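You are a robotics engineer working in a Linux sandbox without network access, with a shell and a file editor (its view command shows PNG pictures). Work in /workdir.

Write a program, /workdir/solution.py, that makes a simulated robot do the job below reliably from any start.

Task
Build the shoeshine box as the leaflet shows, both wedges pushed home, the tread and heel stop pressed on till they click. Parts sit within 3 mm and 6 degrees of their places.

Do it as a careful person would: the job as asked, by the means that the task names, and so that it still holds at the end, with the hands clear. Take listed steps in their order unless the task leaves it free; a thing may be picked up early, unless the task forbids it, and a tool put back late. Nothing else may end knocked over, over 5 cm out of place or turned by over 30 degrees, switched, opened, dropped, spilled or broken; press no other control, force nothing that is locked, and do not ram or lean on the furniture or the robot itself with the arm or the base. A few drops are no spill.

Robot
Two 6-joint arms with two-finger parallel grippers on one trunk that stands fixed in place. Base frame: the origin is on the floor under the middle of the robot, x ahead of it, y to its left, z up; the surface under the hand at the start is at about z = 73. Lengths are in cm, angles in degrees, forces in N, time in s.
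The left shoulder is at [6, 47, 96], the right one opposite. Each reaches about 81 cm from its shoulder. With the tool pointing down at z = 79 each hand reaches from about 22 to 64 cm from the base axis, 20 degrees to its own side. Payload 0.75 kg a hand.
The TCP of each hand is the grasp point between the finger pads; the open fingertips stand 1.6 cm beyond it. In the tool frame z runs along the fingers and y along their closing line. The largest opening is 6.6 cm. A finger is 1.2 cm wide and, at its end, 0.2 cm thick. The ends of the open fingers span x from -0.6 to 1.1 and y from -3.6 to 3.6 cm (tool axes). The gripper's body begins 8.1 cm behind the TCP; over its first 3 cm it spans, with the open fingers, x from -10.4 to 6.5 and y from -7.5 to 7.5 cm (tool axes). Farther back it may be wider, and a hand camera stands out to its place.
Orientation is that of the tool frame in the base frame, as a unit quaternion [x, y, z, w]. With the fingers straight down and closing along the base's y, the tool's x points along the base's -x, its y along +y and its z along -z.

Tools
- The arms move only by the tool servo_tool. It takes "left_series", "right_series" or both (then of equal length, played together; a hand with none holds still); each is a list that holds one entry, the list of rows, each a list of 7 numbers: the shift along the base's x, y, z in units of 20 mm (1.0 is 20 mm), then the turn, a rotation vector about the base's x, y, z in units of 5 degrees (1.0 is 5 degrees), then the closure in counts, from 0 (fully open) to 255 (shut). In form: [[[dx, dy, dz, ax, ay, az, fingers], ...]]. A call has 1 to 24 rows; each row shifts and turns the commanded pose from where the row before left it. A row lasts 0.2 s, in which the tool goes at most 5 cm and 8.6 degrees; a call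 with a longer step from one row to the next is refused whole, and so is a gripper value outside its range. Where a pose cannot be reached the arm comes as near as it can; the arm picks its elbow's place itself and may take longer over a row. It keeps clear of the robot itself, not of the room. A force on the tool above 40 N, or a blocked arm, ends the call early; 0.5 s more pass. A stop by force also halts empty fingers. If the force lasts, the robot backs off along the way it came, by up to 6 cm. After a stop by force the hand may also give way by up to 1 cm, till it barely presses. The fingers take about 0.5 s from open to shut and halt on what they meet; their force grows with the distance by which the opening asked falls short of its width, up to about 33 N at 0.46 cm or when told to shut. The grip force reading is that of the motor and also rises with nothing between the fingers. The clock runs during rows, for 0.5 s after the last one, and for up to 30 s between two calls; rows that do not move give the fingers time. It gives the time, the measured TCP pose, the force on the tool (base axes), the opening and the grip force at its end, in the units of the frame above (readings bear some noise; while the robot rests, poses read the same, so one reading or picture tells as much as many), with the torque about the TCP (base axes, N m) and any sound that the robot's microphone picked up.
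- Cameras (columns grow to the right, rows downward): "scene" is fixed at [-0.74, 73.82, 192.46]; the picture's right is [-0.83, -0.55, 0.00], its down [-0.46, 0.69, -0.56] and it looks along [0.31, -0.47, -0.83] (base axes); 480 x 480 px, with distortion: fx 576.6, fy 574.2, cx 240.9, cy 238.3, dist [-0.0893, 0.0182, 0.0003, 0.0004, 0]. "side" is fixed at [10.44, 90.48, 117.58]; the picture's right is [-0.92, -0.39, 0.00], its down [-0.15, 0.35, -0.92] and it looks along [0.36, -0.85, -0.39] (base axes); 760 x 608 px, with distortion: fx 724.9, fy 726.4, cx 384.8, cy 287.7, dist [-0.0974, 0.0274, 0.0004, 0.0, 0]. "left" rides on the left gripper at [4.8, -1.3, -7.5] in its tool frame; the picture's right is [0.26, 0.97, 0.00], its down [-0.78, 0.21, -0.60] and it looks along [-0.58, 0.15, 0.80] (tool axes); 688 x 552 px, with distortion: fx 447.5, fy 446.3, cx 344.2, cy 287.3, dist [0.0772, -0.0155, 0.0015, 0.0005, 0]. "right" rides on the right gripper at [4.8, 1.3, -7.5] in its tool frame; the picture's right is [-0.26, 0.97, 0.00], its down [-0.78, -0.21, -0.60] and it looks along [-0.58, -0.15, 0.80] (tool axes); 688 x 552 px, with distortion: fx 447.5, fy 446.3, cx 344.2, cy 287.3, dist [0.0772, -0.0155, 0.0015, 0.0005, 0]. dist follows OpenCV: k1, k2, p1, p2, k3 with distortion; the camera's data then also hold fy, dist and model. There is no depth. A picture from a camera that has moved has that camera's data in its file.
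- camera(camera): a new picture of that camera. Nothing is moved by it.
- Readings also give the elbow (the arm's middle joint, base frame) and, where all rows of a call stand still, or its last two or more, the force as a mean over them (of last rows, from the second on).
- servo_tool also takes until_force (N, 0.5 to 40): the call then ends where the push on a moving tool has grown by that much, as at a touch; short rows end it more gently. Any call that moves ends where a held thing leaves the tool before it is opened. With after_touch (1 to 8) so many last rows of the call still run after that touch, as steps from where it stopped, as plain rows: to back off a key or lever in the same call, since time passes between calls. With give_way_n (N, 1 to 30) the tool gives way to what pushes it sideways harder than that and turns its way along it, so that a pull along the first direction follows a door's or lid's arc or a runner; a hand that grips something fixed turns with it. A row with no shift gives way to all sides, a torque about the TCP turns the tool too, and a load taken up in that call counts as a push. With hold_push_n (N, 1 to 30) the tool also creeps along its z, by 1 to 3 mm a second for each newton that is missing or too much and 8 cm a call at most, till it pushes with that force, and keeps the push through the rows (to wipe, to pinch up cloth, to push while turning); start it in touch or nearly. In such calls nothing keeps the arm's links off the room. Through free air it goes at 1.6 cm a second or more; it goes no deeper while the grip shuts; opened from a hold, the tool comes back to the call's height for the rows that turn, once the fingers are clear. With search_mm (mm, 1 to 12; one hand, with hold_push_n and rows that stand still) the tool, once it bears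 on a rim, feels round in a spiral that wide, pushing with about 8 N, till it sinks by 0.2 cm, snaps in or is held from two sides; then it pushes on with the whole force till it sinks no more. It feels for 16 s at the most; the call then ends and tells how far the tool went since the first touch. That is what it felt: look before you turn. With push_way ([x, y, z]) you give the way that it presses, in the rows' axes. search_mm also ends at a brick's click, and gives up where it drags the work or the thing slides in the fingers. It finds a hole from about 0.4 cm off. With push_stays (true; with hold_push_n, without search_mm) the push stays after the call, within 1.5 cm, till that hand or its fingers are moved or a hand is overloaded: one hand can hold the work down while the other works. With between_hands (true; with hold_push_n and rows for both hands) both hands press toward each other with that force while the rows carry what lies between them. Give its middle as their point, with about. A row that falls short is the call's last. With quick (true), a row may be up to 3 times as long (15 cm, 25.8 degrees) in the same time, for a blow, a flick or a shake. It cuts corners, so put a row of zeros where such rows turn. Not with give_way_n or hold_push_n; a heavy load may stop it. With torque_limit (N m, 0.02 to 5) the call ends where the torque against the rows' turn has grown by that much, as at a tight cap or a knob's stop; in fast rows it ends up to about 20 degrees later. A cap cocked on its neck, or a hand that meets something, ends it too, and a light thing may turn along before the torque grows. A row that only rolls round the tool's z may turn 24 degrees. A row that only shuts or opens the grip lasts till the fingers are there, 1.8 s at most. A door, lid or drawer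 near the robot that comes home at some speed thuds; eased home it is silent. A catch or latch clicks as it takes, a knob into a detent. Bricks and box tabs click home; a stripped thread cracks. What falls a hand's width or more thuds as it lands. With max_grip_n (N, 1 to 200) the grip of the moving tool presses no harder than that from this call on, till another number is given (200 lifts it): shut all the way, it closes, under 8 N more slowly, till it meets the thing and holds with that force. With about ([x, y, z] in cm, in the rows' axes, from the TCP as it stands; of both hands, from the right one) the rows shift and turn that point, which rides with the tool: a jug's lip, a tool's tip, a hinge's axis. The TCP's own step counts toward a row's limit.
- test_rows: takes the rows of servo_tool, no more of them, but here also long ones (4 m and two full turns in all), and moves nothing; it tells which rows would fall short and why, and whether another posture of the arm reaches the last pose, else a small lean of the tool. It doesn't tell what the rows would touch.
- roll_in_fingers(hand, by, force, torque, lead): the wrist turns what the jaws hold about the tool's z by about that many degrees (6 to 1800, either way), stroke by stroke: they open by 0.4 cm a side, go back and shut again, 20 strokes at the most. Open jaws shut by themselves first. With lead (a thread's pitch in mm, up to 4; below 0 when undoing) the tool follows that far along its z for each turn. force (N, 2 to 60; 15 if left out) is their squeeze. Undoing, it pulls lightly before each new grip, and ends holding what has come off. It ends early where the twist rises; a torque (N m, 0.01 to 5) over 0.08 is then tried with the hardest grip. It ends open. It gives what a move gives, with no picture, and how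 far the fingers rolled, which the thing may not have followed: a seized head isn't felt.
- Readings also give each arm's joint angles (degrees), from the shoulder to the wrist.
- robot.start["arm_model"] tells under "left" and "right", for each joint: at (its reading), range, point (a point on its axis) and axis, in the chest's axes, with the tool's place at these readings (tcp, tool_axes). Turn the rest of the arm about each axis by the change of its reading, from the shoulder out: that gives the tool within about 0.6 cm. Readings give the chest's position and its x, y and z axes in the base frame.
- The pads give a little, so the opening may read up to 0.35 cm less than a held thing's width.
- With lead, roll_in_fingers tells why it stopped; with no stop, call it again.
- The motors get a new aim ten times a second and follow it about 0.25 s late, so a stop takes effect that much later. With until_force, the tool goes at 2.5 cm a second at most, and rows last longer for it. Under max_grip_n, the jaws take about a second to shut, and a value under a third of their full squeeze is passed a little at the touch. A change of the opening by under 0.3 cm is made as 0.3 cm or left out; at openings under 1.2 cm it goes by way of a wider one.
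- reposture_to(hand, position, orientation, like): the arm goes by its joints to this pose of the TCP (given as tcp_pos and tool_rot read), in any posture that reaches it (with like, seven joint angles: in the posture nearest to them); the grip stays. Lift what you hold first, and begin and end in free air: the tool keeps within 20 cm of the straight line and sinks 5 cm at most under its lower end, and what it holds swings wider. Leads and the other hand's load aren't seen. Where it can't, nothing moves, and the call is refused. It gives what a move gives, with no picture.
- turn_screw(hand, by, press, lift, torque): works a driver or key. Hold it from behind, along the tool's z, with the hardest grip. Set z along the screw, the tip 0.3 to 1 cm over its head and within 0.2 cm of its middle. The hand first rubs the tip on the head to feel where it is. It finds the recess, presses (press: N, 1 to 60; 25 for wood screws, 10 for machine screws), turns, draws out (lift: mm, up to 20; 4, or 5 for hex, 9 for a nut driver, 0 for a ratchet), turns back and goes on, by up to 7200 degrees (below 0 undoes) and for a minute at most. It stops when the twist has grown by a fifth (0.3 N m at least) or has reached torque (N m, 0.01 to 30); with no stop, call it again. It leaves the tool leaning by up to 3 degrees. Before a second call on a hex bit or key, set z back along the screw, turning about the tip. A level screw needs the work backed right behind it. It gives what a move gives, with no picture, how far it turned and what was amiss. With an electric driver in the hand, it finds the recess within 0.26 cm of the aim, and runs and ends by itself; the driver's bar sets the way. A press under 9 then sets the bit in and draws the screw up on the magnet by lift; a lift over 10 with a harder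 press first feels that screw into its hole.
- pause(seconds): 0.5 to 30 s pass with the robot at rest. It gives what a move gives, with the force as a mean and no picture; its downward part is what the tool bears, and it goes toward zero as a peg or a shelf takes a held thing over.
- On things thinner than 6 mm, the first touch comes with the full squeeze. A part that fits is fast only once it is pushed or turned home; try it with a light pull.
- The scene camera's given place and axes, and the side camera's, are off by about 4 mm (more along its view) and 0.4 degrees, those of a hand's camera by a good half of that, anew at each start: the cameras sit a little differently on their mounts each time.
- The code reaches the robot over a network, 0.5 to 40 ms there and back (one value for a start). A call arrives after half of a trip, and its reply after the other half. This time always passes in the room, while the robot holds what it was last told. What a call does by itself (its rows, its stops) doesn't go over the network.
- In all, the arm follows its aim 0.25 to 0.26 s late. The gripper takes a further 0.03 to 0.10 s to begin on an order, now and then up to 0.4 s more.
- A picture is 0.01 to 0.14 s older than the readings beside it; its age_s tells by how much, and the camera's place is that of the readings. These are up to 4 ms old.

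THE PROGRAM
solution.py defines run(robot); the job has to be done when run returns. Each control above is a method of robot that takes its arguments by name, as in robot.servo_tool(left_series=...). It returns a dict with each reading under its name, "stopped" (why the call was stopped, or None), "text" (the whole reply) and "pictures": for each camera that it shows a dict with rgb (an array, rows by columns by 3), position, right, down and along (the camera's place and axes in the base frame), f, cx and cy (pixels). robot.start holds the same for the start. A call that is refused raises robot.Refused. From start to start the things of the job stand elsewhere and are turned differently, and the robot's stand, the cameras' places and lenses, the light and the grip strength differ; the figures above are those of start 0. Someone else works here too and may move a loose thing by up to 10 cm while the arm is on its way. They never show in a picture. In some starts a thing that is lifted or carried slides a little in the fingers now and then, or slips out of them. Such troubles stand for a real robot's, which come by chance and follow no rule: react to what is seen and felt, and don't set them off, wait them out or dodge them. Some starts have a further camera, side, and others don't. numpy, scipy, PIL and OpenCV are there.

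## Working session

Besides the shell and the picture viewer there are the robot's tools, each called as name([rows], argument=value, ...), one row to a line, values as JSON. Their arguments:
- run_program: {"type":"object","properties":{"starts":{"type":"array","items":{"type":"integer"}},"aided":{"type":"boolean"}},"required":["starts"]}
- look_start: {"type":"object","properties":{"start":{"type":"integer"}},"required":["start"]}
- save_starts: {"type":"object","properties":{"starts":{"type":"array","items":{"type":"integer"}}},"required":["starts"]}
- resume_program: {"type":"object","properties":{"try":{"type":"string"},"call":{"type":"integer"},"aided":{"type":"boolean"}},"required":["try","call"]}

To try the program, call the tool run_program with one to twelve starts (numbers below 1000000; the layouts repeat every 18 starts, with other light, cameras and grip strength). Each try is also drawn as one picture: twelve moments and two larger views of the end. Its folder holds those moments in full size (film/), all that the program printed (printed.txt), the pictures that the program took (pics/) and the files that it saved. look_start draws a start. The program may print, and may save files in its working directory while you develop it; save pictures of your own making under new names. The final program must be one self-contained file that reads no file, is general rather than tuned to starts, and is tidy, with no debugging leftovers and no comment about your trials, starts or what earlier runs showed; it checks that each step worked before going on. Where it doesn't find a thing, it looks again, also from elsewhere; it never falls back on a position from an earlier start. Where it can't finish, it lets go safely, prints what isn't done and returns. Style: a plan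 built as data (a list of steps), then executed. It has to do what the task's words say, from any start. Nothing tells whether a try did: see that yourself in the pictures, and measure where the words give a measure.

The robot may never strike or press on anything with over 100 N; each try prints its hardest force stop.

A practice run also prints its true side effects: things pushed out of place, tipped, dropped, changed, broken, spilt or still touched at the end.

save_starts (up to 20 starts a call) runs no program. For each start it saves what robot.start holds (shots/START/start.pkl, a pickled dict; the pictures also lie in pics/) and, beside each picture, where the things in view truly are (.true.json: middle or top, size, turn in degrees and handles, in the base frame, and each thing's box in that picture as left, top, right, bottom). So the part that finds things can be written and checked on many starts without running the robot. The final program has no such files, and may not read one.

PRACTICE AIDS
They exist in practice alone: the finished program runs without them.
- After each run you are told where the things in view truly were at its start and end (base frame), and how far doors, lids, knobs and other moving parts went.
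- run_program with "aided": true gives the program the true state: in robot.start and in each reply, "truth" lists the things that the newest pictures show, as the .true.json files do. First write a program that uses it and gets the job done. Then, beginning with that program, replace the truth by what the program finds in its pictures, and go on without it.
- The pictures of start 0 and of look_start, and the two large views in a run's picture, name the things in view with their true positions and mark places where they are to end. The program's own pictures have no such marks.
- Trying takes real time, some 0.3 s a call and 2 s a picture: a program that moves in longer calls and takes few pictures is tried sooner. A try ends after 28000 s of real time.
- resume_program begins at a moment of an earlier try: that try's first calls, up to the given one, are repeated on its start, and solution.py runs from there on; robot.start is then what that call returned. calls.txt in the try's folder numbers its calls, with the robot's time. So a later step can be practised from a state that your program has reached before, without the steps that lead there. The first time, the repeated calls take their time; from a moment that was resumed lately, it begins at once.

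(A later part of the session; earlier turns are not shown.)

View /tmp/a.png

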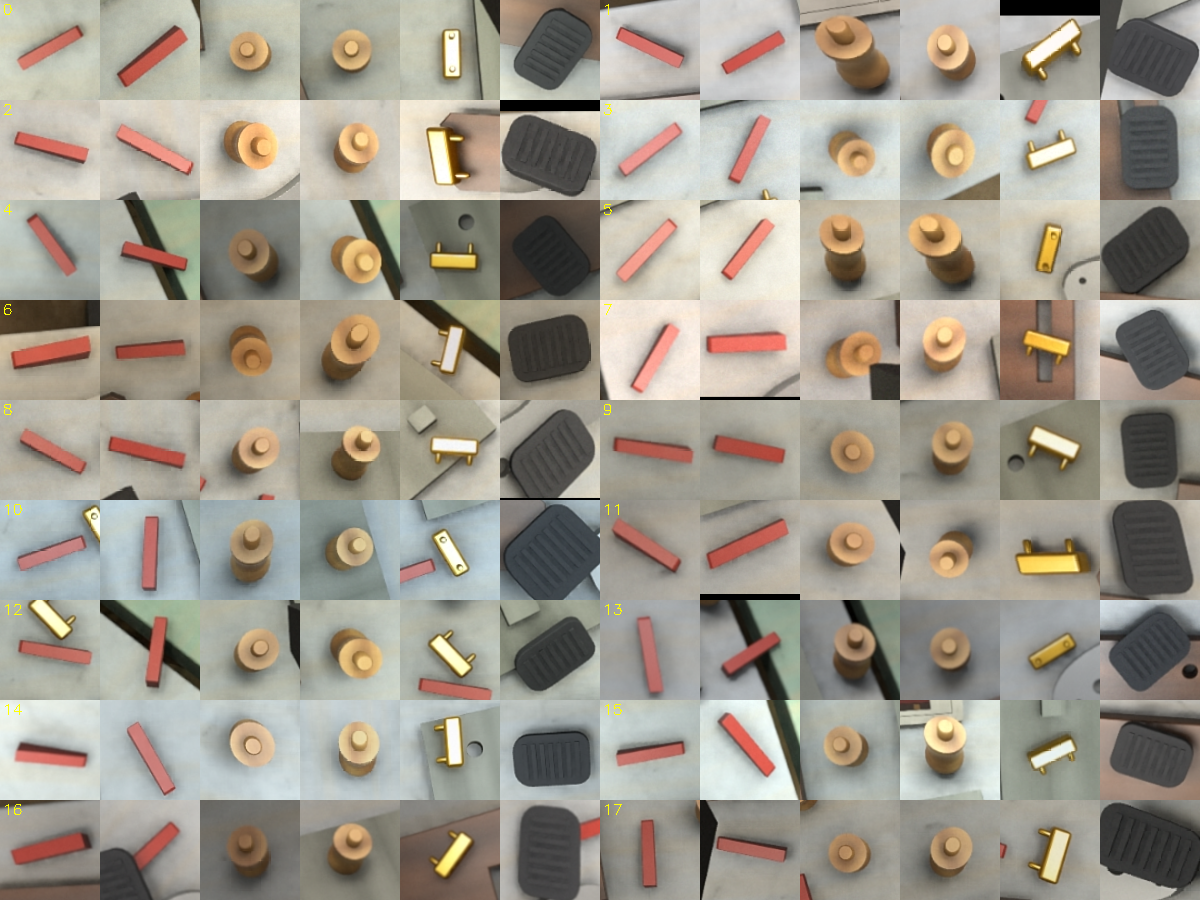

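```bash
cd /workdir; cat > /tmp/col.py <<'EOF'
exec(open('/workdir/dev/lab.py').read())
rng=np.random.default_rng(0); D=[]
G=np.stack([*np.meshgrid(np.arange(26,58,2.),np.arange(-38,50,2.)),np.full((44,16),73.)],-1).reshape(-1,3)
def surf(k,n=600):
    P=k.middle+rng.uniform(-1,1,(n*60,3))*k.half; d=k.distance(P); m=(d<0)
    P=P[m]; return P[:n]
for s in range(18):
    V,T,cal,pairs=survey_of(s); small=[t for t in T if t.kind.reach<5 and not(t.kind is TREAD and t.truth['tilt'])]
    fit(V,[Group([t],lying(.15,2,.1,1)) for t in small],T,8,view_spread=.5,most=60)
    W={}
    for v in V:
        ok=v.shows(G,T); v.tab=np.median(sample(v.rgb,v.project(G[ok])[0]),0) if ok.sum()>30 else None
        if v.tab is not None: W.setdefault(v.side,[]).append(v.tab)
    if s in(0,4,6,15): print(s,[(h,np.array(w)[:,1].astype(int).tolist(),np.log(np.array(w)[:,:2]/np.array(w)[:,1:]).mean(0),np.log(np.array(w)[:,:2]/np.array(w)[:,1:]).std(0)) for h,w in W.items()])
    for v in V:
        w=np.median(W[v.side],0)
        ok=v.shows(G,T)
        if ok.sum(): D+=[(s,'table',*c) for c in (sample(v.rgb,v.project(G[ok][::4])[0])/w)]
        for t in T:
            if t.kind is RACK or (t.kind is TREAD and t.truth['tilt']): continue
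            P=carry(t.pose,surf(t.kind,60)); 
            c=t.kind.distance(carry(inverse(t.pose),P))<-.2; P=P[c]
            if len(P)==0: continue
            ok=v.shows(P,[o for o in T if o is not t])
            if ok.sum(): D+=[(s,t.kind.name,*c) for c in ((sample(v.rgb,v.project(P[ok][:25])[0])+.5)/w)]
pickle.dump(D,open('/tmp/col.pkl','wb'))
EOF
python /tmp/col.py; cat > /tmp/t.py <<'EOF'
import pickle,numpy as np,cv2
np.set_printoptions(precision=2,suppress=True,linewidth=170)
D=pickle.load(open('/tmp/col.pkl','rb')); N=np.array([d[1] for d in D]); C=np.array([d[2:] for d in D],float)+.03; L=np.log(C)
a,b=L[:,0]-L[:,1],L[:,1]-L[:,2]; l=L.max(1); hue=np.degrees(np.arctan2(b,a)); sat=np.hypot(a,b)
ims=[]
for n in np.unique(N):
    m=N==n; print(n.ljust(15),m.sum(),'hue',np.percentile(hue[m],[5,25,50,75,95]).round(),'sat',np.percentile(sat[m],[5,25,50,75,95]),'l',np.percentile(l[m],[5,25,50,75,95]))
    H=np.histogram2d(-b[m],a[m],60,[[-1.6,.4],[-.3,1.7]])[0]; im=cv2.resize((255*(H/H.max())**.4).astype(np.uint8),(240,240),interpolation=cv2.INTER_NEAREST); im=cv2.applyColorMap(im,cv2.COLORMAP_INFERNO)
    for k in range(4): cv2.line(im,(36+60*k,0),(36+60*k,240),(80,80,80)); cv2.line(im,(0,192-60*k),(240,192-60*k),(80,80,80))
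    cv2.putText(im,n,(40,14),0,.5,(255,255,255)); ims.append(im)
cv2.imwrite('/tmp/a.png',np.vstack([np.hstack(ims[k:k+4]) for k in (0,4,8)]))
EOF
python /tmp/t.py
```

```text
0 [('left', [129, 154, 149, 236, 212, 218, 153, 226, 232, 178, 181], array([-0.02,  0.05]), array([0.01, 0.01])), ('right', [205, 175, 185, 186, 182, 168, 168, 186, 162, 191, 196], array([-0.02,  0.09]), array([0.  , 0.01]))]
4 [('left', [204, 131, 207, 135, 183, 148, 146, 134], array([-0.04,  0.03]), array([0.  , 0.02])), ('right', [179, 200, 177, 132, 146, 119, 159, 136, 122, 181, 160], array([-0.02,  0.06]), array([0.01, 0.01]))]
6 [('left', [140, 147, 149, 196, 167, 188, 150, 174, 187, 159, 160], array([0.08, 0.15]), array([0.01, 0.01])), ('right', [182, 161, 162, 139, 147, 130, 169, 145, 144, 168, 177], array([0.06, 0.13]), array([0.01, 0.01]))]
15 [('left', [173, 150, 135, 176, 167, 181, 150, 186, 171, 167, 160], array([0.02, 0.05]), array([0.  , 0.01])), ('right', [203, 206, 217, 184, 179, 167, 189, 181, 166, 226, 205], array([-0.04,  0.03]), array([0.  , 0.01]))]
bridge          4871 hue [20. 28. 32. 35. 40.] sat [0.12 0.22 0.28 0.34 0.41] l [-0.72 -0.49 -0.3  -0.12  0.08]
divider         4160 hue [47. 51. 54. 57. 61.] sat [0.3  0.37 0.43 0.51 0.61] l [-0.96 -0.68 -0.1   0.15  0.29]
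end board       4387 hue [50. 54. 57. 59. 62.] sat [0.4  0.5  0.56 0.61 0.68] l [-1.08 -0.79 -0.61 -0.4  -0.02]
fittings board  3447 hue [ 76.  85.  90.  96. 105.] sat [0.03 0.04 0.05 0.06 0.08] l [-0.38 -0.17 -0.1  -0.02  0.11]
floor           4759 hue [17. 25. 29. 33. 38.] sat [0.1  0.15 0.21 0.27 0.35] l [-0.76 -0.5  -0.31 -0.1   0.1 ]
footrest        2470 hue [-115.  -89.  -66.  -37.   62.] sat [0.   0.01 0.02 0.02 0.04] l [-0.14  0.    0.12  0.25  0.39]
heel stop       2804 hue [-108.   34.   70.   77.   91.] sat [0.01 0.05 0.18 0.66 1.09] l [-0.71 -0.38 -0.13  0.15  0.43]
pillar          6082 hue [44. 50. 54. 58. 63.] sat [0.27 0.34 0.41 0.48 0.62] l [-0.68 -0.34  0.    0.19  0.36]
side board      4193 hue [ 2.  5.  6.  9. 28.] sat [0.34 0.51 0.6  0.68 0.82] l [-0.81 -0.51 -0.14  0.09  0.19]
table           11418 hue [-151. -109.  -12.   57.  131.] sat [0.   0.01 0.02 0.03 0.06] l [-0.47 -0.1   0.03  0.13  0.28]
tread           1607 hue [-144. -117. -102.  -87.  -38.] sat [0.02 0.03 0.04 0.05 0.07] l [-1.19 -0.99 -0.87 -0.76 -0.62]
wedge           5634 hue [2. 4. 5. 6. 8.] sat [0.39 0.56 0.67 0.77 0.88] l [-0.35  0.04  0.14  0.21  0.33]
```

View /tmp/a.png

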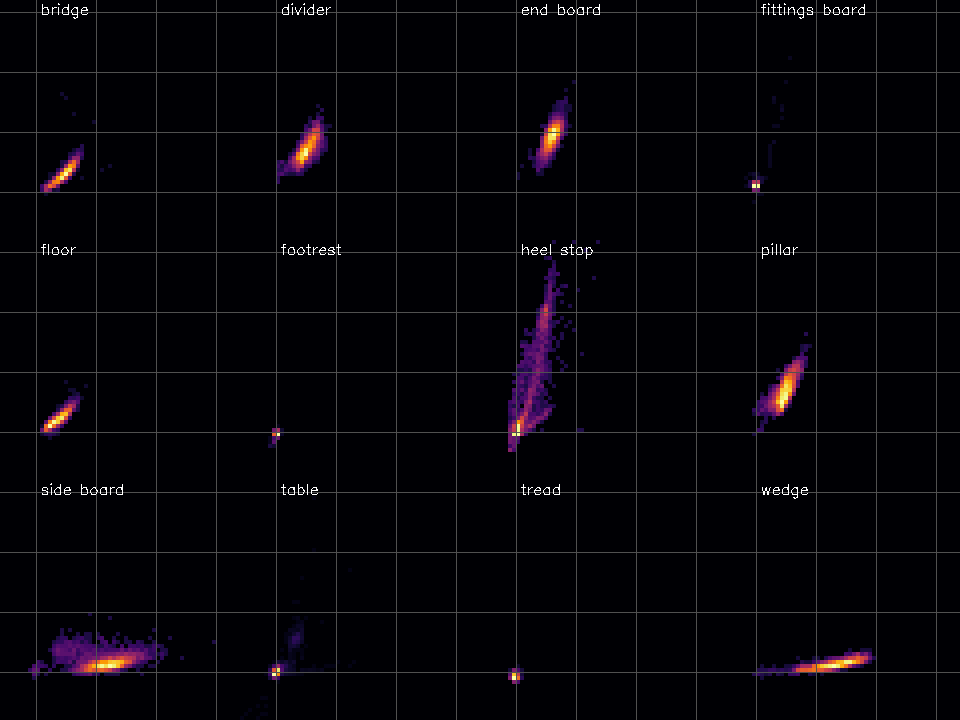

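```bash
cd /workdir
python - <<'EOF'
p='/workdir/src/10_parts.py'; s=open(p).read()
s=s.replace('''    def distance(self, points):
        return np.min([prism.distance(points) for prism in self.prisms], 0)
''','''    def distance(self, points):
        return np.min([prism.distance(points) for prism in self.prisms], 0)

    def resting(self, rotation, height=TABLE):
        """The pose with this turn in which it lies at a height, its middle over the origin."""
        place = -rotation @ self.middle
        return frame(rotation, (place[0], place[1], height - (self.hull @ rotation[2]).min()))
''')
s=s.replace('''    """A sort of thing: its shape as it sits in the box, its colour, and the turns that leave it the same."""

    def __init__(self, name, prisms, colour=None, turns=(0, 180), count=1):
        self.name, self.prisms, self.colour, self.count = name, prisms, colour, count
        self.twins = [at(yaw=a) for a in turns]
''','''    """A sort of thing: its shape as it sits in the box, its colour, the rolls about its x with which it
    can lie, and the turns that leave it the same: about its z, and over about its x."""

    def __init__(self, name, prisms, colour=None, rolls=(0,), turns=(0, 180), over=(0,), count=1):
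        self.name, self.prisms, self.colour, self.count = name, prisms, colour, count
        self.rests = [turn(X, roll) for roll in rolls]
''')
s=s.replace('''        self.reach = np.linalg.norm(points - self.middle, axis=1).max()
''','''        self.reach = np.linalg.norm(points - self.middle, axis=1).max()
        centre = frame(place=self.middle)
        self.twins = np.array([centre @ frame(turn(X, b) @ turn(Z, a)) @ inverse(centre) for b in over for a in turns])
''')
s=s.replace('"tan", count=2)\nSIDE','"tan", (0, 90), count=2)\nSIDE').replace('0.9), "red", count=2)','0.9), "red", (0, 90, 180), count=2)').replace('0.9), "tan", count=2)','0.9), "tan", (0, 90, 180), count=2)')
s=s.replace('0, 1.4)], "brown")','0, 1.4)], "brown", (0, 90), over=(0, 180))').replace('"red", (0,), 2)','"red", (0, 90, -90, 180), (0,), count=2)')
s=s.replace('3.1, 3.6)], "tan", range(0, 360, 15), 2)','3.1, 3.6)],\n    "tan", (0, 90), range(0, 360, 15), (0, 180), 2)').replace('"grey", (0,))','"grey", turns=(0,), over=(0, 180))')
s=s.replace('"black")','"black", (0, 20, 180))').replace('"brass")','"brass", (90, 180, 0))')
s=s.replace('''            turns=(0,))
PLATFORM''','''            "grey", turns=(0,))
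PLATFORM''')
s+='''

    @property
    def skin(self):
        return carry(self.pose, self.kind.skin)


def stocked_rack():
    """The rack with the six boards that stand in it at first."""
    boards = zip((SIDE, SIDE, DIVIDER, DIVIDER, END, END), np.arange(-2.5, 3) * 5.4)
    return [Thing(kind, at(0, y, 0.8) @ kind.resting(np.eye(3))) for kind, y in boards] + [Thing(RACK, at(z=TABLE))]
'''
s=s.replace('points))\n\n\n    @property\n    def skin','points))\n\n    @property\n    def skin')
open(p,'w').write(s)
EOF
cat > src/25_finding.py <<'EOF'


# ---------------------------------------------------------------- finding things anywhere on the table

CELL, MAP_CORNER, MAP_SIZE = 0.3, np.array([14.0, -70.0, TABLE - 0.15]), (230, 430, 90)
HUES = {"red": (-12, 17, 0.25, 9), "brown": (15, 43, 0.09, 0.55), "tan": (42, 67, 0.22, 0.85), "brass": (66, 95, 0.3, 9)}


def band(value, low, high, soft):
    return np.clip(np.minimum(value - low, high - value) / soft + 0.5, 0, 1)


def whites(views):
    """The colour that the grey table has in each camera."""
    grid = np.array(list(itertools.product(range(26, 58, 2), range(-38, 50, 2), [TABLE])))
    seen = {side: np.vstack([sample(view.rgb, view.project(grid)[0])[view.shows(grid)] + 1.0
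                             for view in views if view.side == side]) for side in SIDES}
    return {side: np.median(rgb / rgb[:, 1:2], 0) for side, rgb in seen.items()}


def coloured(view, colour, white):
    """How surely each pixel has a colour; for grey, the logarithm of its brightness."""
    rgb = np.log(cv2.GaussianBlur(view.rgb.astype(np.float32), (0, 0), 1) / white.astype(np.float32) + 5)
    warm, yellow = rgb[..., 0] - rgb[..., 1], rgb[..., 1] - rgb[..., 2]
    hue, saturation, light = np.degrees(np.arctan2(yellow, warm)), np.hypot(warm, yellow), rgb[..., 1]
    if colour == "grey":
        return light
    if colour == "black":
        table = np.percentile(light[::4, ::4], 70)
        return band(saturation, -1, 0.15, 0.05) * band(light - table, -2.2, -0.55, 0.15)
    low, high, pale, deep = HUES[colour]
    sure = band(hue, low, high, 6) * band(saturation, pale, deep, pale / 2.5)
    return cv2.morphologyEx(sure, cv2.MORPH_CLOSE, np.ones((17, 17))) if colour == "brass" else sure


class Atlas:
    """What many views say of one colour, laid over each other at each height above the table."""

    def __init__(self, views, colour, white, known=()):
        self.views, self.layers, self.levels = views, [], {}
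        for view in views:
            rows, columns = view.rgb.shape[:2]
            downward = -view.pose[2, :3] @ np.linalg.inv(view.matrix)
            steep = downward[0] * np.arange(columns) + downward[1] * np.arange(rows)[:, None] + downward[2]
            weight = view.open_pixels() * np.clip(steep - 0.2, 0, 0.5).astype(np.float32)
            for thing in known:
                if thing.kind.colour == colour and view.project(thing.skin)[1].any():
                    shade = cv2.convexHull(view.project(thing.skin)[0].astype(np.int32))
                    cv2.fillConvexPoly(weight, shade, 0)
                    cv2.polylines(weight, [shade], True, 0, 9)
            layer = np.dstack([coloured(view, colour, white[view.side]), weight]).astype(np.float32)
            self.layers.append(cv2.undistort(layer, view.matrix, view.dist))

    def from_above(self, height):
        """Each view's value and weight as they fall on a level plane."""
        plane = np.array([(CELL, 0, MAP_CORNER[0]), (0, CELL, MAP_CORNER[1]), (0, 0, height), (0, 0, 1)])
        for view, layer in zip(self.views, self.layers):
            warped = cv2.warpPerspective(layer, view.matrix @ inverse(view.pose)[:3] @ plane, MAP_SIZE[:2],
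                                         flags=cv2.INTER_LINEAR | cv2.WARP_INVERSE_MAP)
            yield warped[..., 0], warped[..., 1]

    def level(self, k):
        if k not in self.levels:
            total, weights = np.zeros((2, MAP_SIZE[1], MAP_SIZE[0]), np.float32)
            for value, weight in self.from_above(MAP_CORNER[2] + k * CELL):
                total, weights = total + value * weight, weights + weight
            self.levels[k] = total / (weights + 0.25)
        return self.levels[k]

    def at(self, points):
        cells = np.round((points - MAP_CORNER) / CELL).astype(int).clip(0, np.subtract(MAP_SIZE, 1))
        used = np.bincount(cells[..., 2].ravel()) > 0
        stack = np.stack([self.level(k) for k in np.flatnonzero(used)])
        return stack[(np.cumsum(used) - 1)[cells[..., 2]], cells[..., 1], cells[..., 0]]


def distinct(poses, scores, points, count):
    """The best poses that put the points in clearly different places."""
    kept = []
    for k in np.argsort(-scores)[:1500]:
        if all(cKDTree(carry(poses[j], points)).query(carry(poses[k], points))[0].max() > 1.2 for j in kept):
            kept.append(k)
            if len(kept) == count:
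                break
    return kept


def hunt_by_colour(atlas, things, free):
    """Motions that bring the things, as one body, onto their colour, each with its score.

    The body turns about the vertical; a free one may also rise and tilt.
    """
    random = np.random.default_rng(0)
    skin = np.vstack([thing.skin for thing in things])
    low, high = skin.min(0), skin.max(0)
    points = random.uniform(low - (1.3, 1.3, 0), high + (1.3, 1.3, 0), (6000, 3))
    depth = np.min([thing.distance(points) for thing in things], 0)
    middle = (low + high) / 2 * (1, 1, 0) + np.median(points[depth < 0, 2]) * Z
    inside, around = (points[m][:50] - middle for m in (depth < -0.15, (depth > 0.7) & (depth < 1.3)))
    size = np.linalg.norm(inside, axis=1).max()

    def scores(poses):
        return atlas.at(carry(poses, inside)).mean(-1) - 0.5 * atlas.at(carry(poses, around)).mean(-1)

    tries = []
    for height in middle[2] + np.array([0, 1.4] if free else [0]):
        level = atlas.level(round((height - MAP_CORNER[2]) / CELL))
        cells = np.argwhere(level > 0.6 * min(level.max(), 0.6))[:, ::-1]
        if len(cells):
            turns = turn(Z, random.uniform(0, 360, 8000))
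            places = MAP_CORNER[:2] + CELL * random.choice(cells, 8000) - (turns @ random.choice(inside, 8000)[..., None])[:, :2, 0]
            tries.append(frame(turns, np.c_[places, np.full(8000, height)]))
    if not tries:
        return []
    poses = np.vstack(tries)
    poses = poses[distinct(poses, scores(poses), inside, 10)]
    for step in np.geomspace(0.8, 0.1, 10):
        twists = random.normal(0, step, (len(poses), 60, 6)) * (1, 1, 0.5 * free, 0.7 * free / size, 0.7 * free / size, 1 / size)
        twists[:, 0] = 0
        turns = Rotation.from_rotvec(twists[..., 3:].reshape(-1, 3)).as_matrix().reshape(len(poses), -1, 3, 3)
        near = frame(turns @ poses[:, None, :3, :3], poses[:, None, :3, 3] + twists[..., :3])
        sunk = np.maximum(TABLE - carry(near, inside)[..., 2].min(-1), 0)
        poses = near[np.arange(len(poses)), (scores(near) - sunk - 0.1 * (1 - near[..., 2, 2])).argmax(1)]
    found = scores(poses)
    return [(poses[k] @ frame(place=-middle), found[k]) for k in distinct(poses, found, inside, 3)]


def hunt_by_outline(atlas, thing):
    """Motions that bring the top outline of a flat grey thing onto edges that all views agree on."""
    prism = thing.kind.prisms[0]
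    total, weights = np.zeros(MAP_SIZE[1::-1] + (2,), np.float32), 0.25
    for value, weight in atlas.from_above(TABLE + prism.high):
        dx, dy = (cv2.Sobel(value, cv2.CV_32F, *order) / 8 for order in ((1, 0), (0, 1)))
        weight = cv2.erode(weight, np.ones((3, 3)))
        total += np.dstack([dx * dx - dy * dy, 2 * dx * dy]) * (weight / (dx * dx + dy * dy + 0.03 ** 2))[..., None]
        weights = weights + weight
    total = cv2.GaussianBlur(total / weights[..., None], (0, 0), 0.8)
    rows = prism.edges()
    rows = rows[(rows[:, 2] == prism.high) & (np.abs(rows[:, 5]) < 0.5)]
    half, poses, scores = int(thing.kind.reach / CELL) + 2, [], []
    padded = cv2.copyMakeBorder(total, half, half, half, half, cv2.BORDER_CONSTANT)
    for yaw in np.arange(0, 360, 3):
        cells = np.round(carry(at(yaw=yaw), rows[:, :3])[:, :2] / CELL).astype(int) + half
        double = 2 * (np.arctan2(rows[:, 7], rows[:, 6]) + np.radians(yaw))
        pattern = np.zeros((2 * half + 1, 2 * half + 1, 2), np.float32)
        np.add.at(pattern, (cells[:, 1], cells[:, 0]), np.c_[np.cos(double), np.sin(double)] * rows[:, 12:13])
        match = cv2.matchTemplate(padded, pattern, cv2.TM_CCORR) / rows[:, 12].sum()
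        _, best, _, cell = cv2.minMaxLoc(match)
        poses.append(at(*(MAP_CORNER[:2] + CELL * np.array(cell)), TABLE, yaw))
        scores.append(best)
    poses, scores = np.array(poses), np.array(scores)
    return [(poses[k] @ inverse(thing.pose), 1.0) for k in distinct(poses, scores, rows[::4, :3], 3)]


def nearest_views(views, things, others, count=8):
    """The views that show the things largest."""
    points = np.vstack([thing.skin[::len(thing.kind.skin) // 12 + 1] for thing in things])
    sizes = np.array([view.shows(points, others).mean() / np.linalg.norm(view.eye - points.mean(0)) for view in views])
    return [views[k] for k in np.argsort(-sizes)[:count] if sizes[k] > 0]


def find(views, white, bodies, known, free=False):
    """Finds one of the bodies (lists of things, lying any way round on the table) and returns it where it is, or None."""
    colour = bodies[0][0].kind.colour
    atlas, options = Atlas(views, colour, white, known if colour != "grey" else ()), []
    for body in bodies:
        found = hunt_by_outline(atlas, body[0]) if colour == "grey" else hunt_by_colour(
            atlas, [thing for thing in body if thing.kind.colour == colour], free)
        options += [(score, motion, body) for motion, score in found]
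    options.sort(key=lambda option: -option[0])
    best, most = None, 0.0
    for score, motion, body in options[:4]:
        pivot = frame(place=carry(motion, np.mean([t.middle for t in body if t.kind.colour == colour], 0)))
        lopsided = len(body) > 1 or body[0].kind in (WEDGE, HEEL, FOOTREST, TRAY)
        for yaw in ((0, 180) if lopsided else (0,)) if score > max(0.2, 0.7 * options[0][0]) else ():
            things = [Thing(t.kind, pivot @ at(yaw=yaw) @ inverse(pivot) @ motion @ t.pose, t.seat) for t in body]
            shaped = [thing for thing in things if thing.kind.colour]
            chosen = [copy.copy(view) for view in nearest_views(views, shaped, known)]
            swing = min(25 / shaped[0].kind.reach, 8)
            for scale in (1, 0.4) if len(chosen) > 1 else ():
                group = Group(shaped, lying(0.3 * scale, swing * scale, *((0.25 * scale, swing * scale) if free else (0.1, 0.2))))
                before = shaped[0].pose
                fit(chosen, [group], known + things, 12, view_spread=0.7, most=70)
                for thing in things[len(shaped):]:
                    thing.pose = shaped[0].pose @ inverse(before) @ thing.pose
            if len(chosen) > 1 and group.support > 0.4 and group.support + score > most:
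                best, most = things, group.support + score
            if len(chosen) > 1: note("   option", body[0].kind.name, score, group.support, things[0].middle, things[0].pose[2, :3])
    return best
EOF
cat > /tmp/det.py <<'EOF'
exec(open('/workdir/dev/lab.py').read())
VERB=len(sys.argv)>2
if not VERB: note=lambda *a:None
def err(t,T):
    best=(99,99)
    for o in T:
        if o.kind is t.kind:
            for tw in t.kind.twins: 
                e=(np.linalg.norm(t.middle-o.middle),apart(t.pose@tw,o.pose)[1] if t.kind not in(PILLAR,TREAD) else np.degrees(np.arccos(min(1,abs(t.pose[2,2]))))-o.truth['tilt'])
                if e[0]+abs(e[1])/10<best[0]+abs(best[1])/10: best=e
    return best
for s in eval(sys.argv[1]):
    V,T,cal,pairs=survey_of(s,0); W=whites(V); known=[]; t0=time.process_time(); times=[]
    T=true_things(load(srun(s))[1])
    for body in ([stocked_rack()],*[[[Thing(k,k.resting(np.eye(3)))]] for k in (FLOOR,BRIDGE,TRAY,FOOTREST)]):
        r=find(V,W,body,known); known+=r or []; times.append(time.process_time()-t0)
    for w in (12,6):
        G=[Group([t],lying(.25,1.0,.02,.05)) for t in known if t.kind.colour]
        for t in known:
            t.pose=at(*t.pose[:2,3],73+{SIDE:.8,DIVIDER:.8,END:2}.get(t.kind,0),heading(t.pose))
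        fit(V,G,known,w,calibration=cal,most=80,view_spread=1 if w>6 else .5)
        for v in V: v.calibrate(cal)
    for k in (WEDGE,WEDGE,PILLAR,PILLAR,HEEL,TREAD):
        r=find(V,W,[[Thing(k,k.resting(R))] for R in k.rests],known,True); known+=r or []; times.append(time.process_time()-t0)
    E=[(t.kind.name,*np.round(err(t,T),2).tolist()) for t in known]
    print(s,len(known),'t %.0f'%times[-1],[e for e in E if e[1]>.3 or abs(e[2])>4],flush=True)
    if VERB: print(np.diff([0]+times),E)
    pickle.dump([(t.kind.name,t.pose) for t in known],open(f'/tmp/det{s}.pkl','wb'))
EOF
python /tmp/det.py "[17]" v
```

```text
   0    option side board 0.77 0.89 [24.59 37.23 77.46] [0. 0. 1.]
   0    option side board 0.77 0.81 [29.95 36.92 77.39] [-0. -0.  1.]
   0    option side board 0.75 0.81 [29.95 36.92 77.39] [-0. -0.  1.]
   0    option side board 0.75 0.89 [24.59 37.23 77.46] [0. 0. 1.]
   0    option side board 0.69 0.41 [29.79 34.74 77.31] [ 0. -0.  1.]
   0    option side board 0.69 0.43 [24.46 35.43 77.42] [0. 0. 1.]
   0    option floor 0.62 0.9 [45.02  8.64 74.13] [ 0. -0.  1.]
   0    option floor 0.61 0.89 [45.02  8.64 74.14] [-0.  0.  1.]
   0    option floor 0.61 0.89 [45.02  8.64 74.15] [-0.  0.  1.]
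   0    option bridge 0.87 0.92 [25.82 -0.75 73.73] [ 0. -0.  1.]
   0    option bridge 0.85 0.92 [25.83 -0.77 73.79] [-0.  0.  1.]
   0    option bridge 0.65 0.56 [25.61  5.38 73.72] [-0.  0.  1.]
   0    option fittings board 1.0 0.38 [43.64 13.03 74.22] [-0. -0.  1.]
   0    option fittings board 1.0 0.45 [43.95 13.19 74.12] [-0. -0.  1.]
   0    option fittings board 1.0 0.45 [43.95 13.19 74.12] [-0. -0.  1.]
   0    option fittings board 1.0 0.38 [43.64 13.03 74.22] [-0. -0.  1.]
   0    option fittings board 1.0 0.66 [ 46.46 -30.66  74.58] [0. 0. 1.]
   0    option fittings board 1.0 0.65 [ 46.44 -30.66  74.61] [-0. -0.  1.]
   0    option footrest 1.0 0.63 [25.59  7.07 73.71] [-0.  0.  1.]
   0    option footrest 1.0 0.63 [25.49  7.01 73.68] [ 0. -0.  1.]
   0    option footrest 1.0 0.15 [ 46.5  -43.28  73.55] [0. 0. 1.]
   0    option footrest 1.0 0.15 [ 46.57 -43.26  73.57] [0. 0. 1.]
   0    option footrest 1.0 0.25 [26.32  7.23 73.73] [-0.  0.  1.]
   0    option footrest 1.0 0.28 [26.07  7.09 73.67] [ 0. -0.  1.]
   0    option wedge 0.94 0.86 [44.21 -9.96 73.41] [ 0.14 -0.01 -0.99]
   0    option wedge 0.94 0.87 [44.22 -9.95 73.41] [-0.14  0.01 -0.99]
   0    option wedge 0.94 0.78 [44.18 -9.95 73.8 ] [0.27 0.01 0.96]
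   0    option wedge 0.94 0.93 [44.3  -9.94 73.82] [ 0.   -0.01  1.  ]
   0    option wedge 0.93 0.55 [44.27 -9.97 73.6 ] [ 0.15 -0.93 -0.33]
   0    option wedge 0.93 0.58 [44.23 -9.99 73.88] [-0.19 -0.91 -0.36]
   0    option wedge 0.93 0.81 [ 33.21 -11.53  73.87] [0.24 0.01 0.97]
   0    option wedge 0.93 0.94 [ 33.15 -11.68  73.83] [ 0.01 -0.    1.  ]
   0    option wedge 0.94 0.93 [44.3  -9.94 73.83] [ 0.   -0.01  1.  ]
   0    option wedge 0.94 0.72 [44.27 -9.93 73.88] [0.01 0.02 1.  ]
   0    option wedge 0.94 0.85 [44.21 -9.96 73.41] [ 0.14 -0.02 -0.99]
   0    option wedge 0.94 0.87 [44.22 -9.95 73.42] [-0.14  0.01 -0.99]
   0    option wedge 0.93 0.63 [ 44.27 -10.22  73.67] [ 0.14 -0.99 -0.02]
   0    option wedge 0.93 0.71 [44.24 -9.67 73.63] [-0.03 -1.   -0.09]
   0    option wedge 0.93 0.67 [ 44.26 -10.08  73.62] [-0.03  1.    0.  ]
   0    option wedge 0.93 0.64 [44.25 -9.68 73.64] [ 0.02  1.   -0.04]
   0    option pillar 0.87 0.78 [ 53.71 -11.77  75.75] [ 0. -0.  1.]
   0    option pillar 0.86 0.76 [ 53.71 -11.76  75.71] [0.   0.01 1.  ]
   0    option pillar 0.84 0.25 [48.18 55.18 74.38] [-0.32  0.91  0.27]
   0    option pillar 0.8 0.17 [ 54.13 -11.99  76.07] [-0.05  0.79  0.62]
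   0    option pillar 0.83 0.19 [48.16 55.51 74.14] [-0.35  0.93 -0.05]
   0    option pillar 0.82 0.2 [48.21 56.16 74.81] [-0.21  0.89 -0.41]
   0    option pillar 0.81 0.24 [47.9  55.02 75.85] [-0.33  0.92  0.18]
   0    option pillar 0.8 0.2 [47.72 54.52 75.57] [-0.3   0.05  0.95]
   0    option heel stop 0.92 0.77 [ 32.75 -17.44  73.68] [-0.01  1.    0.02]
   0    option heel stop 0.92 0.43 [ 32.9  -17.96  73.88] [-0.01  0.96  0.28]
   0    option heel stop 0.92 0.77 [ 32.64 -17.82  73.29] [-0.02  0.02  1.  ]
   0    option heel stop 0.92 0.78 [ 32.66 -17.82  73.3 ] [-0.02 -0.03  1.  ]
   0    option heel stop 0.92 0.62 [ 32.65 -17.84  74.08] [-0.02 -0.02 -1.  ]
   0    option heel stop 0.92 0.63 [ 32.64 -17.83  74.12] [-0.03 -0.02 -1.  ]
   0    option tread 0.88 0.88 [ 25.71 -23.5   74.49] [0.21 0.14 0.97]
   0    option tread 0.85 0.78 [ 25.67 -23.31  75.19] [-0.21  0.14 -0.97]
   0    option tread 0.8 0.88 [ 25.71 -23.51  74.5 ] [0.21 0.14 0.97]
   0    option tread 0.8 0.55 [ 25.43 -23.46  74.07] [-0.17  0.43  0.89]
17 16 t 45 [('side board', 0.5, 0.34), ('side board', 0.54, 0.33), ('divider', 0.5, 0.3), ('divider', 0.54, 0.39), ('end board', 0.58, 0.17), ('end board', 0.48, 0.16), ('rack', 0.5, 0.43), ('floor', 0.42, 0.59), ('bridge', 0.47, 0.07), ('fittings board', 0.35, 0.12), ('footrest', 38.6, 0.45), ('wedge', 0.35, 179.96), ('wedge', 11.19, 71.1), ('pillar', 0.38, 0.34), ('heel stop', 0.47, 119.4)]
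[6.89 1.82 1.49 3.77 3.33 8.01 4.79 3.77 3.57 4.08 3.74] [('side board', 0.5, 0.34), ('side board', 0.54, 0.33), ('divider', 0.5, 0.3), ('divider', 0.54, 0.39), ('end board', 0.58, 0.17), ('end board', 0.48, 0.16), ('rack', 0.5, 0.43), ('floor', 0.42, 0.59), ('bridge', 0.47, 0.07), ('fittings board', 0.35, 0.12), ('footrest', 38.6, 0.45), ('wedge', 0.35, 179.96), ('wedge', 11.19, 71.1), ('pillar', 0.38, 0.34), ('heel stop', 0.47, 119.4), ('tread', 0.3, 0.85)]
```

```bash
cd /workdir; python - <<'EOF'
p='/workdir/src/25_finding.py'; s=open(p).read()
i=s.index('def distinct('); j=s.index('def hunt_by_colour')
s=s[:i]+'''def distinct(poses, scores, half, count):
    """The best of the poses in which a box with these half sizes lies in clearly different ways."""
    axes = poses[:, :3, :3]
    marks = np.c_[poses[:, :3, 3], ((axes * half) @ np.swapaxes(axes, 1, 2)).reshape(-1, 9)]
    scores, kept = scores.copy(), []
    while len(kept) < count and np.isfinite(scores.max()):
        kept.append(scores.argmax())
        scores[np.abs(marks - marks[kept[-1]]).max(1) < 1.5] = -np.inf
    return kept


'''+s[j:]
s=s.replace("distinct(poses, scores(poses), inside, 10)","distinct(poses, scores(poses), (high - low) / 2, 16)").replace("distinct(poses, found, inside, 3)","distinct(poses, found, (high - low) / 2, 6)")
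s=s.replace("- 0.5 * atlas.at(carry(poses, around))","- 0.8 * atlas.at(carry(poses, around))")
s=s.replace('def hunt_by_outline(atlas, thing):','def hunt_by_outline(atlas, thing, known):')
s=s.replace('''    total = cv2.GaussianBlur(total / weights[..., None], (0, 0), 0.8)
''','''    total = cv2.GaussianBlur(total / weights[..., None], (0, 0), 0.8)
    for other in known:
        shade = cv2.convexHull(np.round((other.skin - MAP_CORNER)[:, :2] / CELL).astype(np.int32))
        cv2.polylines(cv2.fillConvexPoly(total, shade, (0, 0)), [shade], True, (0, 0), 3)
''')
s=s.replace("[(poses[k] @ inverse(thing.pose), 1.0) for k in distinct(poses, scores, rows[::4, :3], 3)]","[(poses[k] @ inverse(thing.pose), 2 * scores[k]) for k in distinct(poses, scores, thing.kind.half, 4)]")
i=s.index('def find(')
s=s[:i]+'''def footing(thing, others):
    """How far a thing floats over the table and the other things; below zero, how far it sinks into them."""
    skin = thing.skin
    return min([skin[:, 2].min() - TABLE] + [other.distance(skin).min() for other in others])


def tried(views, things, known, free):
    """Fits a guess to the edges in the views, and says how believable it is then."""
    shaped = [thing for thing in things if thing.kind.colour]
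    views, before = [copy.copy(view) for view in nearest_views(views, shaped, known)], shaped[0].pose
    if len(views) < 2:
        return 0.0
    swing = min(25 / shaped[0].kind.reach, 8)
    for scale in (1, 0.4):
        group = Group(shaped, lying(0.3, swing, *((0.25, swing) if free else (0.15, 0.3))) * scale)
        fit(views, [group], known + things, 12, view_spread=0.7, most=70)
    for thing in things[len(shaped):]:
        thing.pose = shaped[0].pose @ inverse(before) @ thing.pose
    return group.support - free * 0.6 * max(abs(footing(things[0], known)) - 0.12, 0)


def find(views, white, bodies, known, free=False):
    """Finds one of the bodies (lists of things, the likeliest first) and returns it where it is, or None."""
    kind = bodies[0][0].kind
    atlas, options = Atlas(views, kind.colour, white, known if kind.colour != "grey" else ()), []
    for rank, body in enumerate(bodies):
        alike = [thing for thing in body if thing.kind.colour == kind.colour]
        found = hunt_by_outline(atlas, body[0], known) if kind.colour == "grey" else hunt_by_colour(atlas, alike, free)
        options += [(score, carry(motion, np.mean([thing.middle for thing in alike], 0)), rank, motion)
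                    for motion, score in found if score > 0.15]
    options.sort(key=lambda option: -option[0])
    best, most = None, 0.45
    for _ in range(5):
        if not options or most > 0.66:
            break
        top, place = options[0][:2]
        here = [option for option in options if np.linalg.norm(option[1] - place) < 1.5]
        options = [option for option in options if np.linalg.norm(option[1] - place) >= 1.5]
        for score, middle, rank, motion in {option[2]: option for option in here[::-1] if option[0] > 0.7 * top}.values():
            for yaw in (0, 180):
                flip = frame(place=middle) @ at(yaw=yaw) @ frame(place=-middle)
                things = [Thing(thing.kind, flip @ motion @ thing.pose, thing.seat) for thing in bodies[rank]]
                belief = tried(views, things, known, free) - 0.04 * (rank > 0)
                note("   option", kind.name, score, belief, things[0].middle, things[0].pose[2, :3])
                if belief > most:
                    best, most = things, belief
    return best
'''
open(p,'w').write(s)
p='/workdir/src/20_vision.py'; s=open(p).read()
s=s.replace('''    def open_pixels(self):''','''    @cached_property
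    def open_pixels(self):''').replace('view.open_pixels()','view.open_pixels')
open(p,'w').write(s)
p='/workdir/src/00_geometry.py'; s=open(p).read()
s=s.replace('from dataclasses import dataclass, field\n','from dataclasses import dataclass, field\nfrom functools import cached_property\n'); open(p,'w').write(s)
p='/workdir/src/25_finding.py'; s=open(p).read(); s=s.replace('view.open_pixels()','view.open_pixels'); open(p,'w').write(s)
p='/workdir/dev/hooks.py'; s=open(p).read(); s=s.replace("R=turn(Z,t['yaw'])@","R=turn(Z,t['yaw']+180*(k is WEDGE))@").replace("if k!='reply'}","if k not in('reply','open_pixels')}"); open(p,'w').write(s)
p='/tmp/det.py'; s=open(p).read(); s=s.replace("    E=[","    f=[t for t in known if t.kind is FLOOR][0]; sh=[t for t in T if t.kind is FLOOR][0].middle-f.middle\n    for t in T: t.pose=shifted(t.pose,-sh)\n    E=[");open(p,'w').write(s)
EOF
python /tmp/det.py "range(0,9)" > /tmp/o1.txt 2>&1 & python /tmp/det.py "range(9,18)"; wait; cat /tmp/o1.txt
```

```text
9 17 t 40 [('heel stop', 0.23, 94.74)]
10 17 t 43 [('heel stop', 0.07, 89.96)]
11 16 t 45 [('side board', 0.36, 0.44), ('divider', 0.31, 0.41), ('divider', 0.33, 0.38), ('bridge', 0.33, 0.68), ('fittings board', 0.45, 0.59), ('footrest', 0.51, 0.98), ('wedge', 0.43, 0.73), ('heel stop', 0.42, 88.9), ('tread', 0.37, 2.49)]
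12 15 t 49 [('fittings board', 0.35, 0.43), ('footrest', 0.39, 0.77), ('wedge', 0.42, 0.79), ('heel stop', 0.14, 83.36)]
13 16 t 45 [('fittings board', 0.26, 179.67), ('footrest', 0.33, 0.22), ('wedge', 0.33, 0.74), ('wedge', 0.35, 3.71), ('heel stop', 0.29, 89.76)]
14 17 t 41 [('divider', 16.53, 0.26), ('divider', 21.93, 0.26), ('end board', 38.16, 0.26), ('end board', 43.56, 0.26), ('rack', 21.95, 0.26), ('heel stop', 0.88, 117.19)]
15 17 t 46 [('side board', 0.36, 0.39), ('divider', 0.36, 0.38), ('divider', 0.32, 0.4), ('end board', 0.34, 0.35), ('rack', 0.43, 0.38), ('bridge', 0.34, 0.53), ('fittings board', 0.36, 0.59), ('footrest', 0.48, 0.56), ('wedge', 0.52, 0.39), ('pillar', 0.43, 0.93), ('heel stop', 0.44, 75.99)]
16 17 t 58 [('side board', 0.39, 0.57), ('side board', 0.37, 0.59), ('divider', 0.36, 0.67), ('divider', 0.39, 0.65), ('end board', 0.34, 0.55), ('end board', 0.34, 0.57), ('rack', 0.32, 0.57), ('wedge', 0.63, 178.47), ('heel stop', 47.23, 90.66)]
17 17 t 44 [('heel stop', 0.11, 89.6)]
0 17 t 34 [('fittings board', 0.37, 179.09), ('footrest', 0.33, 0.72), ('wedge', 0.4, 0.42), ('heel stop', 0.25, 89.79)]
1 17 t 38 [('heel stop', 0.14, 142.07)]
2 16 t 46 [('fittings board', 0.37, 179.52), ('footrest', 0.43, 1.02), ('heel stop', 0.6, 92.38), ('tread', 0.51, 2.7)]
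3 17 t 49 [('heel stop', 0.34, 92.41)]
4 17 t 48 [('fittings board', 0.08, 179.93), ('heel stop', 0.68, 101.46)]
5 17 t 42 [('side board', 0.4, 0.89), ('side board', 0.44, 0.91), ('divider', 0.38, 0.92), ('divider', 0.36, 0.88), ('end board', 0.33, 0.74), ('end board', 0.37, 0.74), ('rack', 0.35, 0.93), ('fittings board', 0.46, 0.66), ('footrest', 0.47, 0.99), ('wedge', 0.51, 1.12), ('wedge', 0.53, 0.83), ('pillar', 0.51, 0.4), ('pillar', 0.45, 0.94), ('heel stop', 0.38, 89.73)]
6 17 t 48 [('pillar', 0.27, 11.35), ('heel stop', 0.37, 7.49)]
7 16 t 46 [('side board', 0.57, 0.85), ('side board', 0.45, 0.81), ('divider', 0.44, 0.89), ('divider', 0.45, 0.86), ('end board', 0.33, 0.77), ('end board', 0.35, 0.67), ('rack', 0.57, 0.82), ('fittings board', 0.54, 0.81), ('footrest', 0.58, 1.28), ('wedge', 0.59, 1.38), ('wedge', 0.7, 0.92), ('pillar', 0.36, 0.97), ('pillar', 0.37, 0.31), ('tread', 0.36, -3.4)]
8 15 t 53 [('fittings board', 0.35, 0.87), ('footrest', 0.37, 0.73), ('wedge', 0.2, 4.32), ('heel stop', 0.37, 94.15), ('tread', 0.46, 2.29)]
```

```bash
cd /workdir; cat > /tmp/t.py <<'EOF'
exec(open('/workdir/dev/lab.py').read())
for s in (2,7,8,11,12,13):
    D=pickle.load(open(f'/tmp/det{s}.pkl','rb')); print(s,[k.name for k in KINDS.values() if k.colour and sum(n==k.name for n,p in D)<k.count])
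ims=[]
for s in (0,2,4,13):
    V,T,cal,pairs=survey_of(s,0); D=[Thing(KINDS[n],p) for n,p in pickle.load(open(f'/tmp/det{s}.pkl','rb'))]
    t=[t for t in D if t.kind is TRAY][0]; v=nearest_views(V,[t],D)[0]
    ims.append(crop(v,overlay(v,[t],1,D),t.middle,190))
sheet(ims,4,.85)
EOF
python /tmp/t.py; for s in 7 12; do python /tmp/det.py "[$s]" v | grep -E "pillar|heel|wedge" | cut -c1-100 | awk 'NR>16' | head -40 ; done
```

```text
2 ['pillar']
7 ['heel stop']
8 ['pillar']
11 ['pillar']
12 ['pillar']
13 ['pillar']
   0    option pillar 0.83 0.21 [48.24 50.82 75.07] [-0.34  0.91  0.23]
   0    option pillar 0.83 0.0 [48.05 50.63 75.1 ] [-0.43  0.89  0.15]
   0    option pillar 0.74 -0.29 [ 32.05 -24.09  75.49] [0.   1.   0.08]
   0    option pillar 0.74 -0.3 [ 31.8  -24.39  75.36] [0.01 1.   0.01]
   0    option pillar 0.8 0.75 [ 31.67 -24.51  75.76] [0.   0.02 1.  ]
   0    option pillar 0.8 0.74 [ 31.68 -24.51  75.75] [-0.   -0.01  1.  ]
   0    option pillar 0.77 -0.0 [47.84 50.   75.32] [-0.26  0.08  0.96]
   0    option pillar 0.77 0.02 [47.93 49.86 75.5 ] [-0.18  0.05  0.98]
   0    option pillar 0.82 0.26 [48.28 50.83 74.95] [-0.37  0.91  0.18]
   0    option pillar 0.82 0.14 [48.11 50.73 74.76] [-0.41  0.91  0.08]
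   0    option pillar 0.78 0.72 [ 55.27 -21.47  75.69] [-0.    0.01  1.  ]
   0    option pillar 0.78 0.71 [ 55.27 -21.47  75.69] [ 0. -0.  1.]
   0    option heel stop 0.7 0.23 [ 43.74 -12.44  75.02] [-0.29  0.95 -0.08]
   0    option heel stop 0.7 -0.08 [ 43.45 -12.79  75.07] [-0.32  0.93 -0.19]
   0    option heel stop 0.73 0.2 [ 44.06 -12.47  74.88] [-0.01 -0.    1.  ]
   0    option heel stop 0.73 0.17 [ 44.08 -12.44  74.97] [-0.01  0.03  1.  ]
   0    option heel stop 0.73 0.15 [ 44.14 -12.64  75.49] [-0.22 -0.01 -0.97]
   0    option heel stop 0.73 0.06 [ 44.21 -12.46  75.31] [-0.19 -0.   -0.98]
   0    option heel stop 0.51 -0.91 [29.42 59.8  76.45] [-0.27  0.24 -0.93]
   0    option heel stop 0.51 -0.99 [29.21 60.04 76.56] [-0.22  0.24 -0.95]
   0    option heel stop 0.56 -0.7 [29.23 60.12 75.53] [0.28 0.94 0.18]
   0    option heel stop 0.56 -0.59 [29.29 60.11 75.49] [0.25 0.95 0.19]
   0    option heel stop 0.6 -0.53 [28.51 59.36 75.79] [-0.58  0.02  0.81]
   0    option heel stop 0.6 -0.58 [28.52 59.36 75.83] [-0.58  0.05  0.81]
7 16 t 44 [('side board', 0.57, 0.85), ('side board', 0.45, 0.81), ('divider', 0.44, 0.89), ('divide
[3.82 1.41 1.37 3.9  2.14 7.75 4.35 4.34 4.58 6.03 4.81] [('side board', 0.57, 0.85), ('side board',
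   0    option pillar 0.74 -0.64 [ 33.11 -27.19  76.22] [-0.15  0.98  0.15]
   0    option pillar 0.74 -0.67 [ 32.89 -27.19  76.22] [-0.17  0.97  0.17]
   0    option pillar 0.83 0.4 [ 32.74 -27.39  76.16] [-0.16 -0.12  0.98]
   0    option pillar 0.83 0.4 [ 32.96 -27.56  75.93] [-0.07 -0.25  0.97]
   0    option pillar 0.83 -0.3 [48.97 44.37 74.07] [-0.28  0.95 -0.15]
   0    option pillar 0.83 -0.28 [48.8  44.33 74.02] [-0.29  0.93 -0.21]
   0    option pillar 0.78 0.23 [48.14 43.52 75.68] [-0.24  0.24  0.94]
   0    option pillar 0.78 0.14 [48.31 43.75 75.74] [-0.25  0.23  0.94]
   0    option pillar 0.78 -0.15 [19.03 52.66 74.43] [-0.34  0.91 -0.26]
   0    option pillar 0.78 -0.12 [18.9  52.8  74.49] [-0.35  0.89 -0.29]
   0    option pillar 0.77 -0.36 [ 47.8  -26.06  77.04] [0.07 0.03 1.  ]
   0    option pillar 0.77 -0.32 [ 47.79 -26.02  77.01] [-0.07 -0.04  1.  ]
   0    option pillar 0.74 -0.64 [ 33.11 -27.19  76.22] [-0.15  0.98  0.15]
   0    option pillar 0.74 -0.67 [ 32.89 -27.19  76.22] [-0.17  0.97  0.17]
   0    option pillar 0.83 0.4 [ 32.74 -27.39  76.16] [-0.16 -0.12  0.98]
   0    option pillar 0.83 0.4 [ 32.96 -27.56  75.93] [-0.07 -0.25  0.97]
   0    option pillar 0.83 -0.3 [48.97 44.37 74.07] [-0.28  0.95 -0.15]
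   0    option pillar 0.83 -0.28 [48.8  44.33 74.02] [-0.29  0.93 -0.21]
   0    option pillar 0.78 0.23 [48.14 43.52 75.68] [-0.24  0.24  0.94]
   0    option pillar 0.78 0.14 [48.31 43.75 75.74] [-0.25  0.23  0.94]
   0    option pillar 0.78 -0.15 [19.03 52.66 74.43] [-0.34  0.91 -0.26]
   0    option pillar 0.78 -0.12 [18.9  52.8  74.49] [-0.35  0.89 -0.29]
   0    option pillar 0.77 -0.36 [ 47.8  -26.06  77.04] [0.07 0.03 1.  ]
   0    option pillar 0.77 -0.32 [ 47.79 -26.02  77.01] [-0.07 -0.04  1.  ]
   0    option heel stop 0.9 0.61 [ 42.12 -24.59  74.12] [-0.04 -0.01 -1.  ]
   0    option heel stop 0.9 0.61 [ 42.08 -24.62  74.13] [-0.04  0.04 -1.  ]
   0    option heel stop 0.9 0.79 [ 42.3  -24.95  73.71] [-0.01  1.    0.03]
   0    option heel stop 0.9 0.27 [ 42.58 -24.26  73.95] [-0.04  0.97  0.23]
   0    option heel stop 0.9 0.38 [ 42.1  -24.58  73.32] [0.03 0.02 1.  ]
   0    option heel stop 0.9 0.34 [ 42.07 -24.6   73.32] [ 0.05 -0.03  1.  ]
12 15 t 51 [('fittings board', 0.35, 0.43), ('footrest', 0.39, 0.77), ('wedge', 0.42, 0.79), ('heel 
[4.3  1.54 1.51 4.47 2.3  8.92 4.94 6.53 7.2  4.45 4.66] [('side board', 0.26, 0.63), ('side board',
```

View /tmp/a.png

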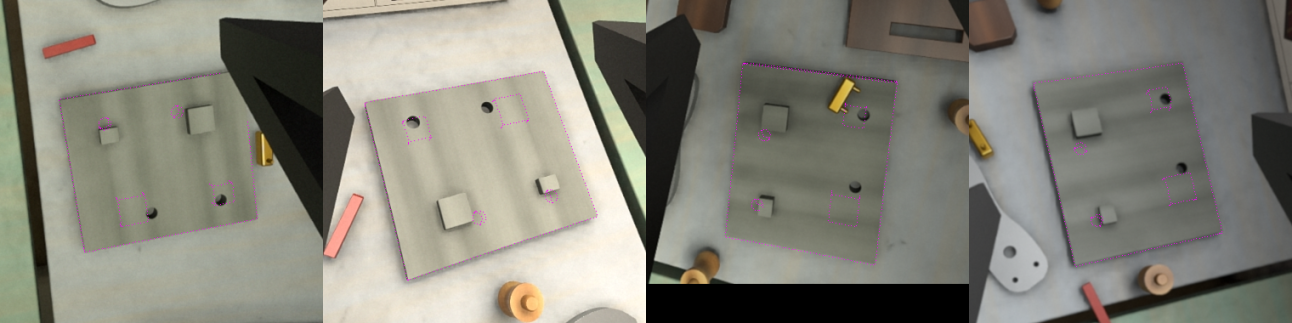

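```bash
cd /workdir; cat > /tmp/t.py <<'EOF'
exec(open('/workdir/dev/lab.py').read())
def rect(V,pose,z,half,S=20,T=()):
    xs=np.arange(-half[0],half[0],1/S); ys=np.arange(half[1],-half[1],-1/S); G=carry(pose,np.stack([*np.meshgrid(xs,ys),np.full((len(ys),len(xs)),z)],-1).reshape(-1,3)).reshape(len(ys),len(xs),3)
    acc=0;w=1e-6
    for v in V:
        u,ok=v.project(G); ok=(ok&(sample(v.open_pixels,u)>0))[...,None]; c=sample(v.rgb,u)[...,::-1].astype(float); acc=acc+c*ok*150/np.median(c); w=w+ok
    im=np.clip(acc/w,0,255).astype(np.uint8)
    for x in range(-int(half[0]),int(half[0])+1):
        for y in range(-int(half[1]),int(half[1])+1): cv2.circle(im,(int((x+half[0])*S),int((half[1]-y)*S)),2 if x%5==0 and y%5==0 else 0,(0,0,255),-1)
    return im
ims=[]
for s in (17,0):
    V,T,cal,pairs=survey_of(s); t=[t for t in T if t.kind is TRAY][0]
    for z in (1.4,2.2): ims.append(rect(nearest_views(V,[t],T,5),t.pose,z,(11,9.5),25))
sheet(ims,2)
EOF
python /tmp/t.py
```

```text
(no output)
```

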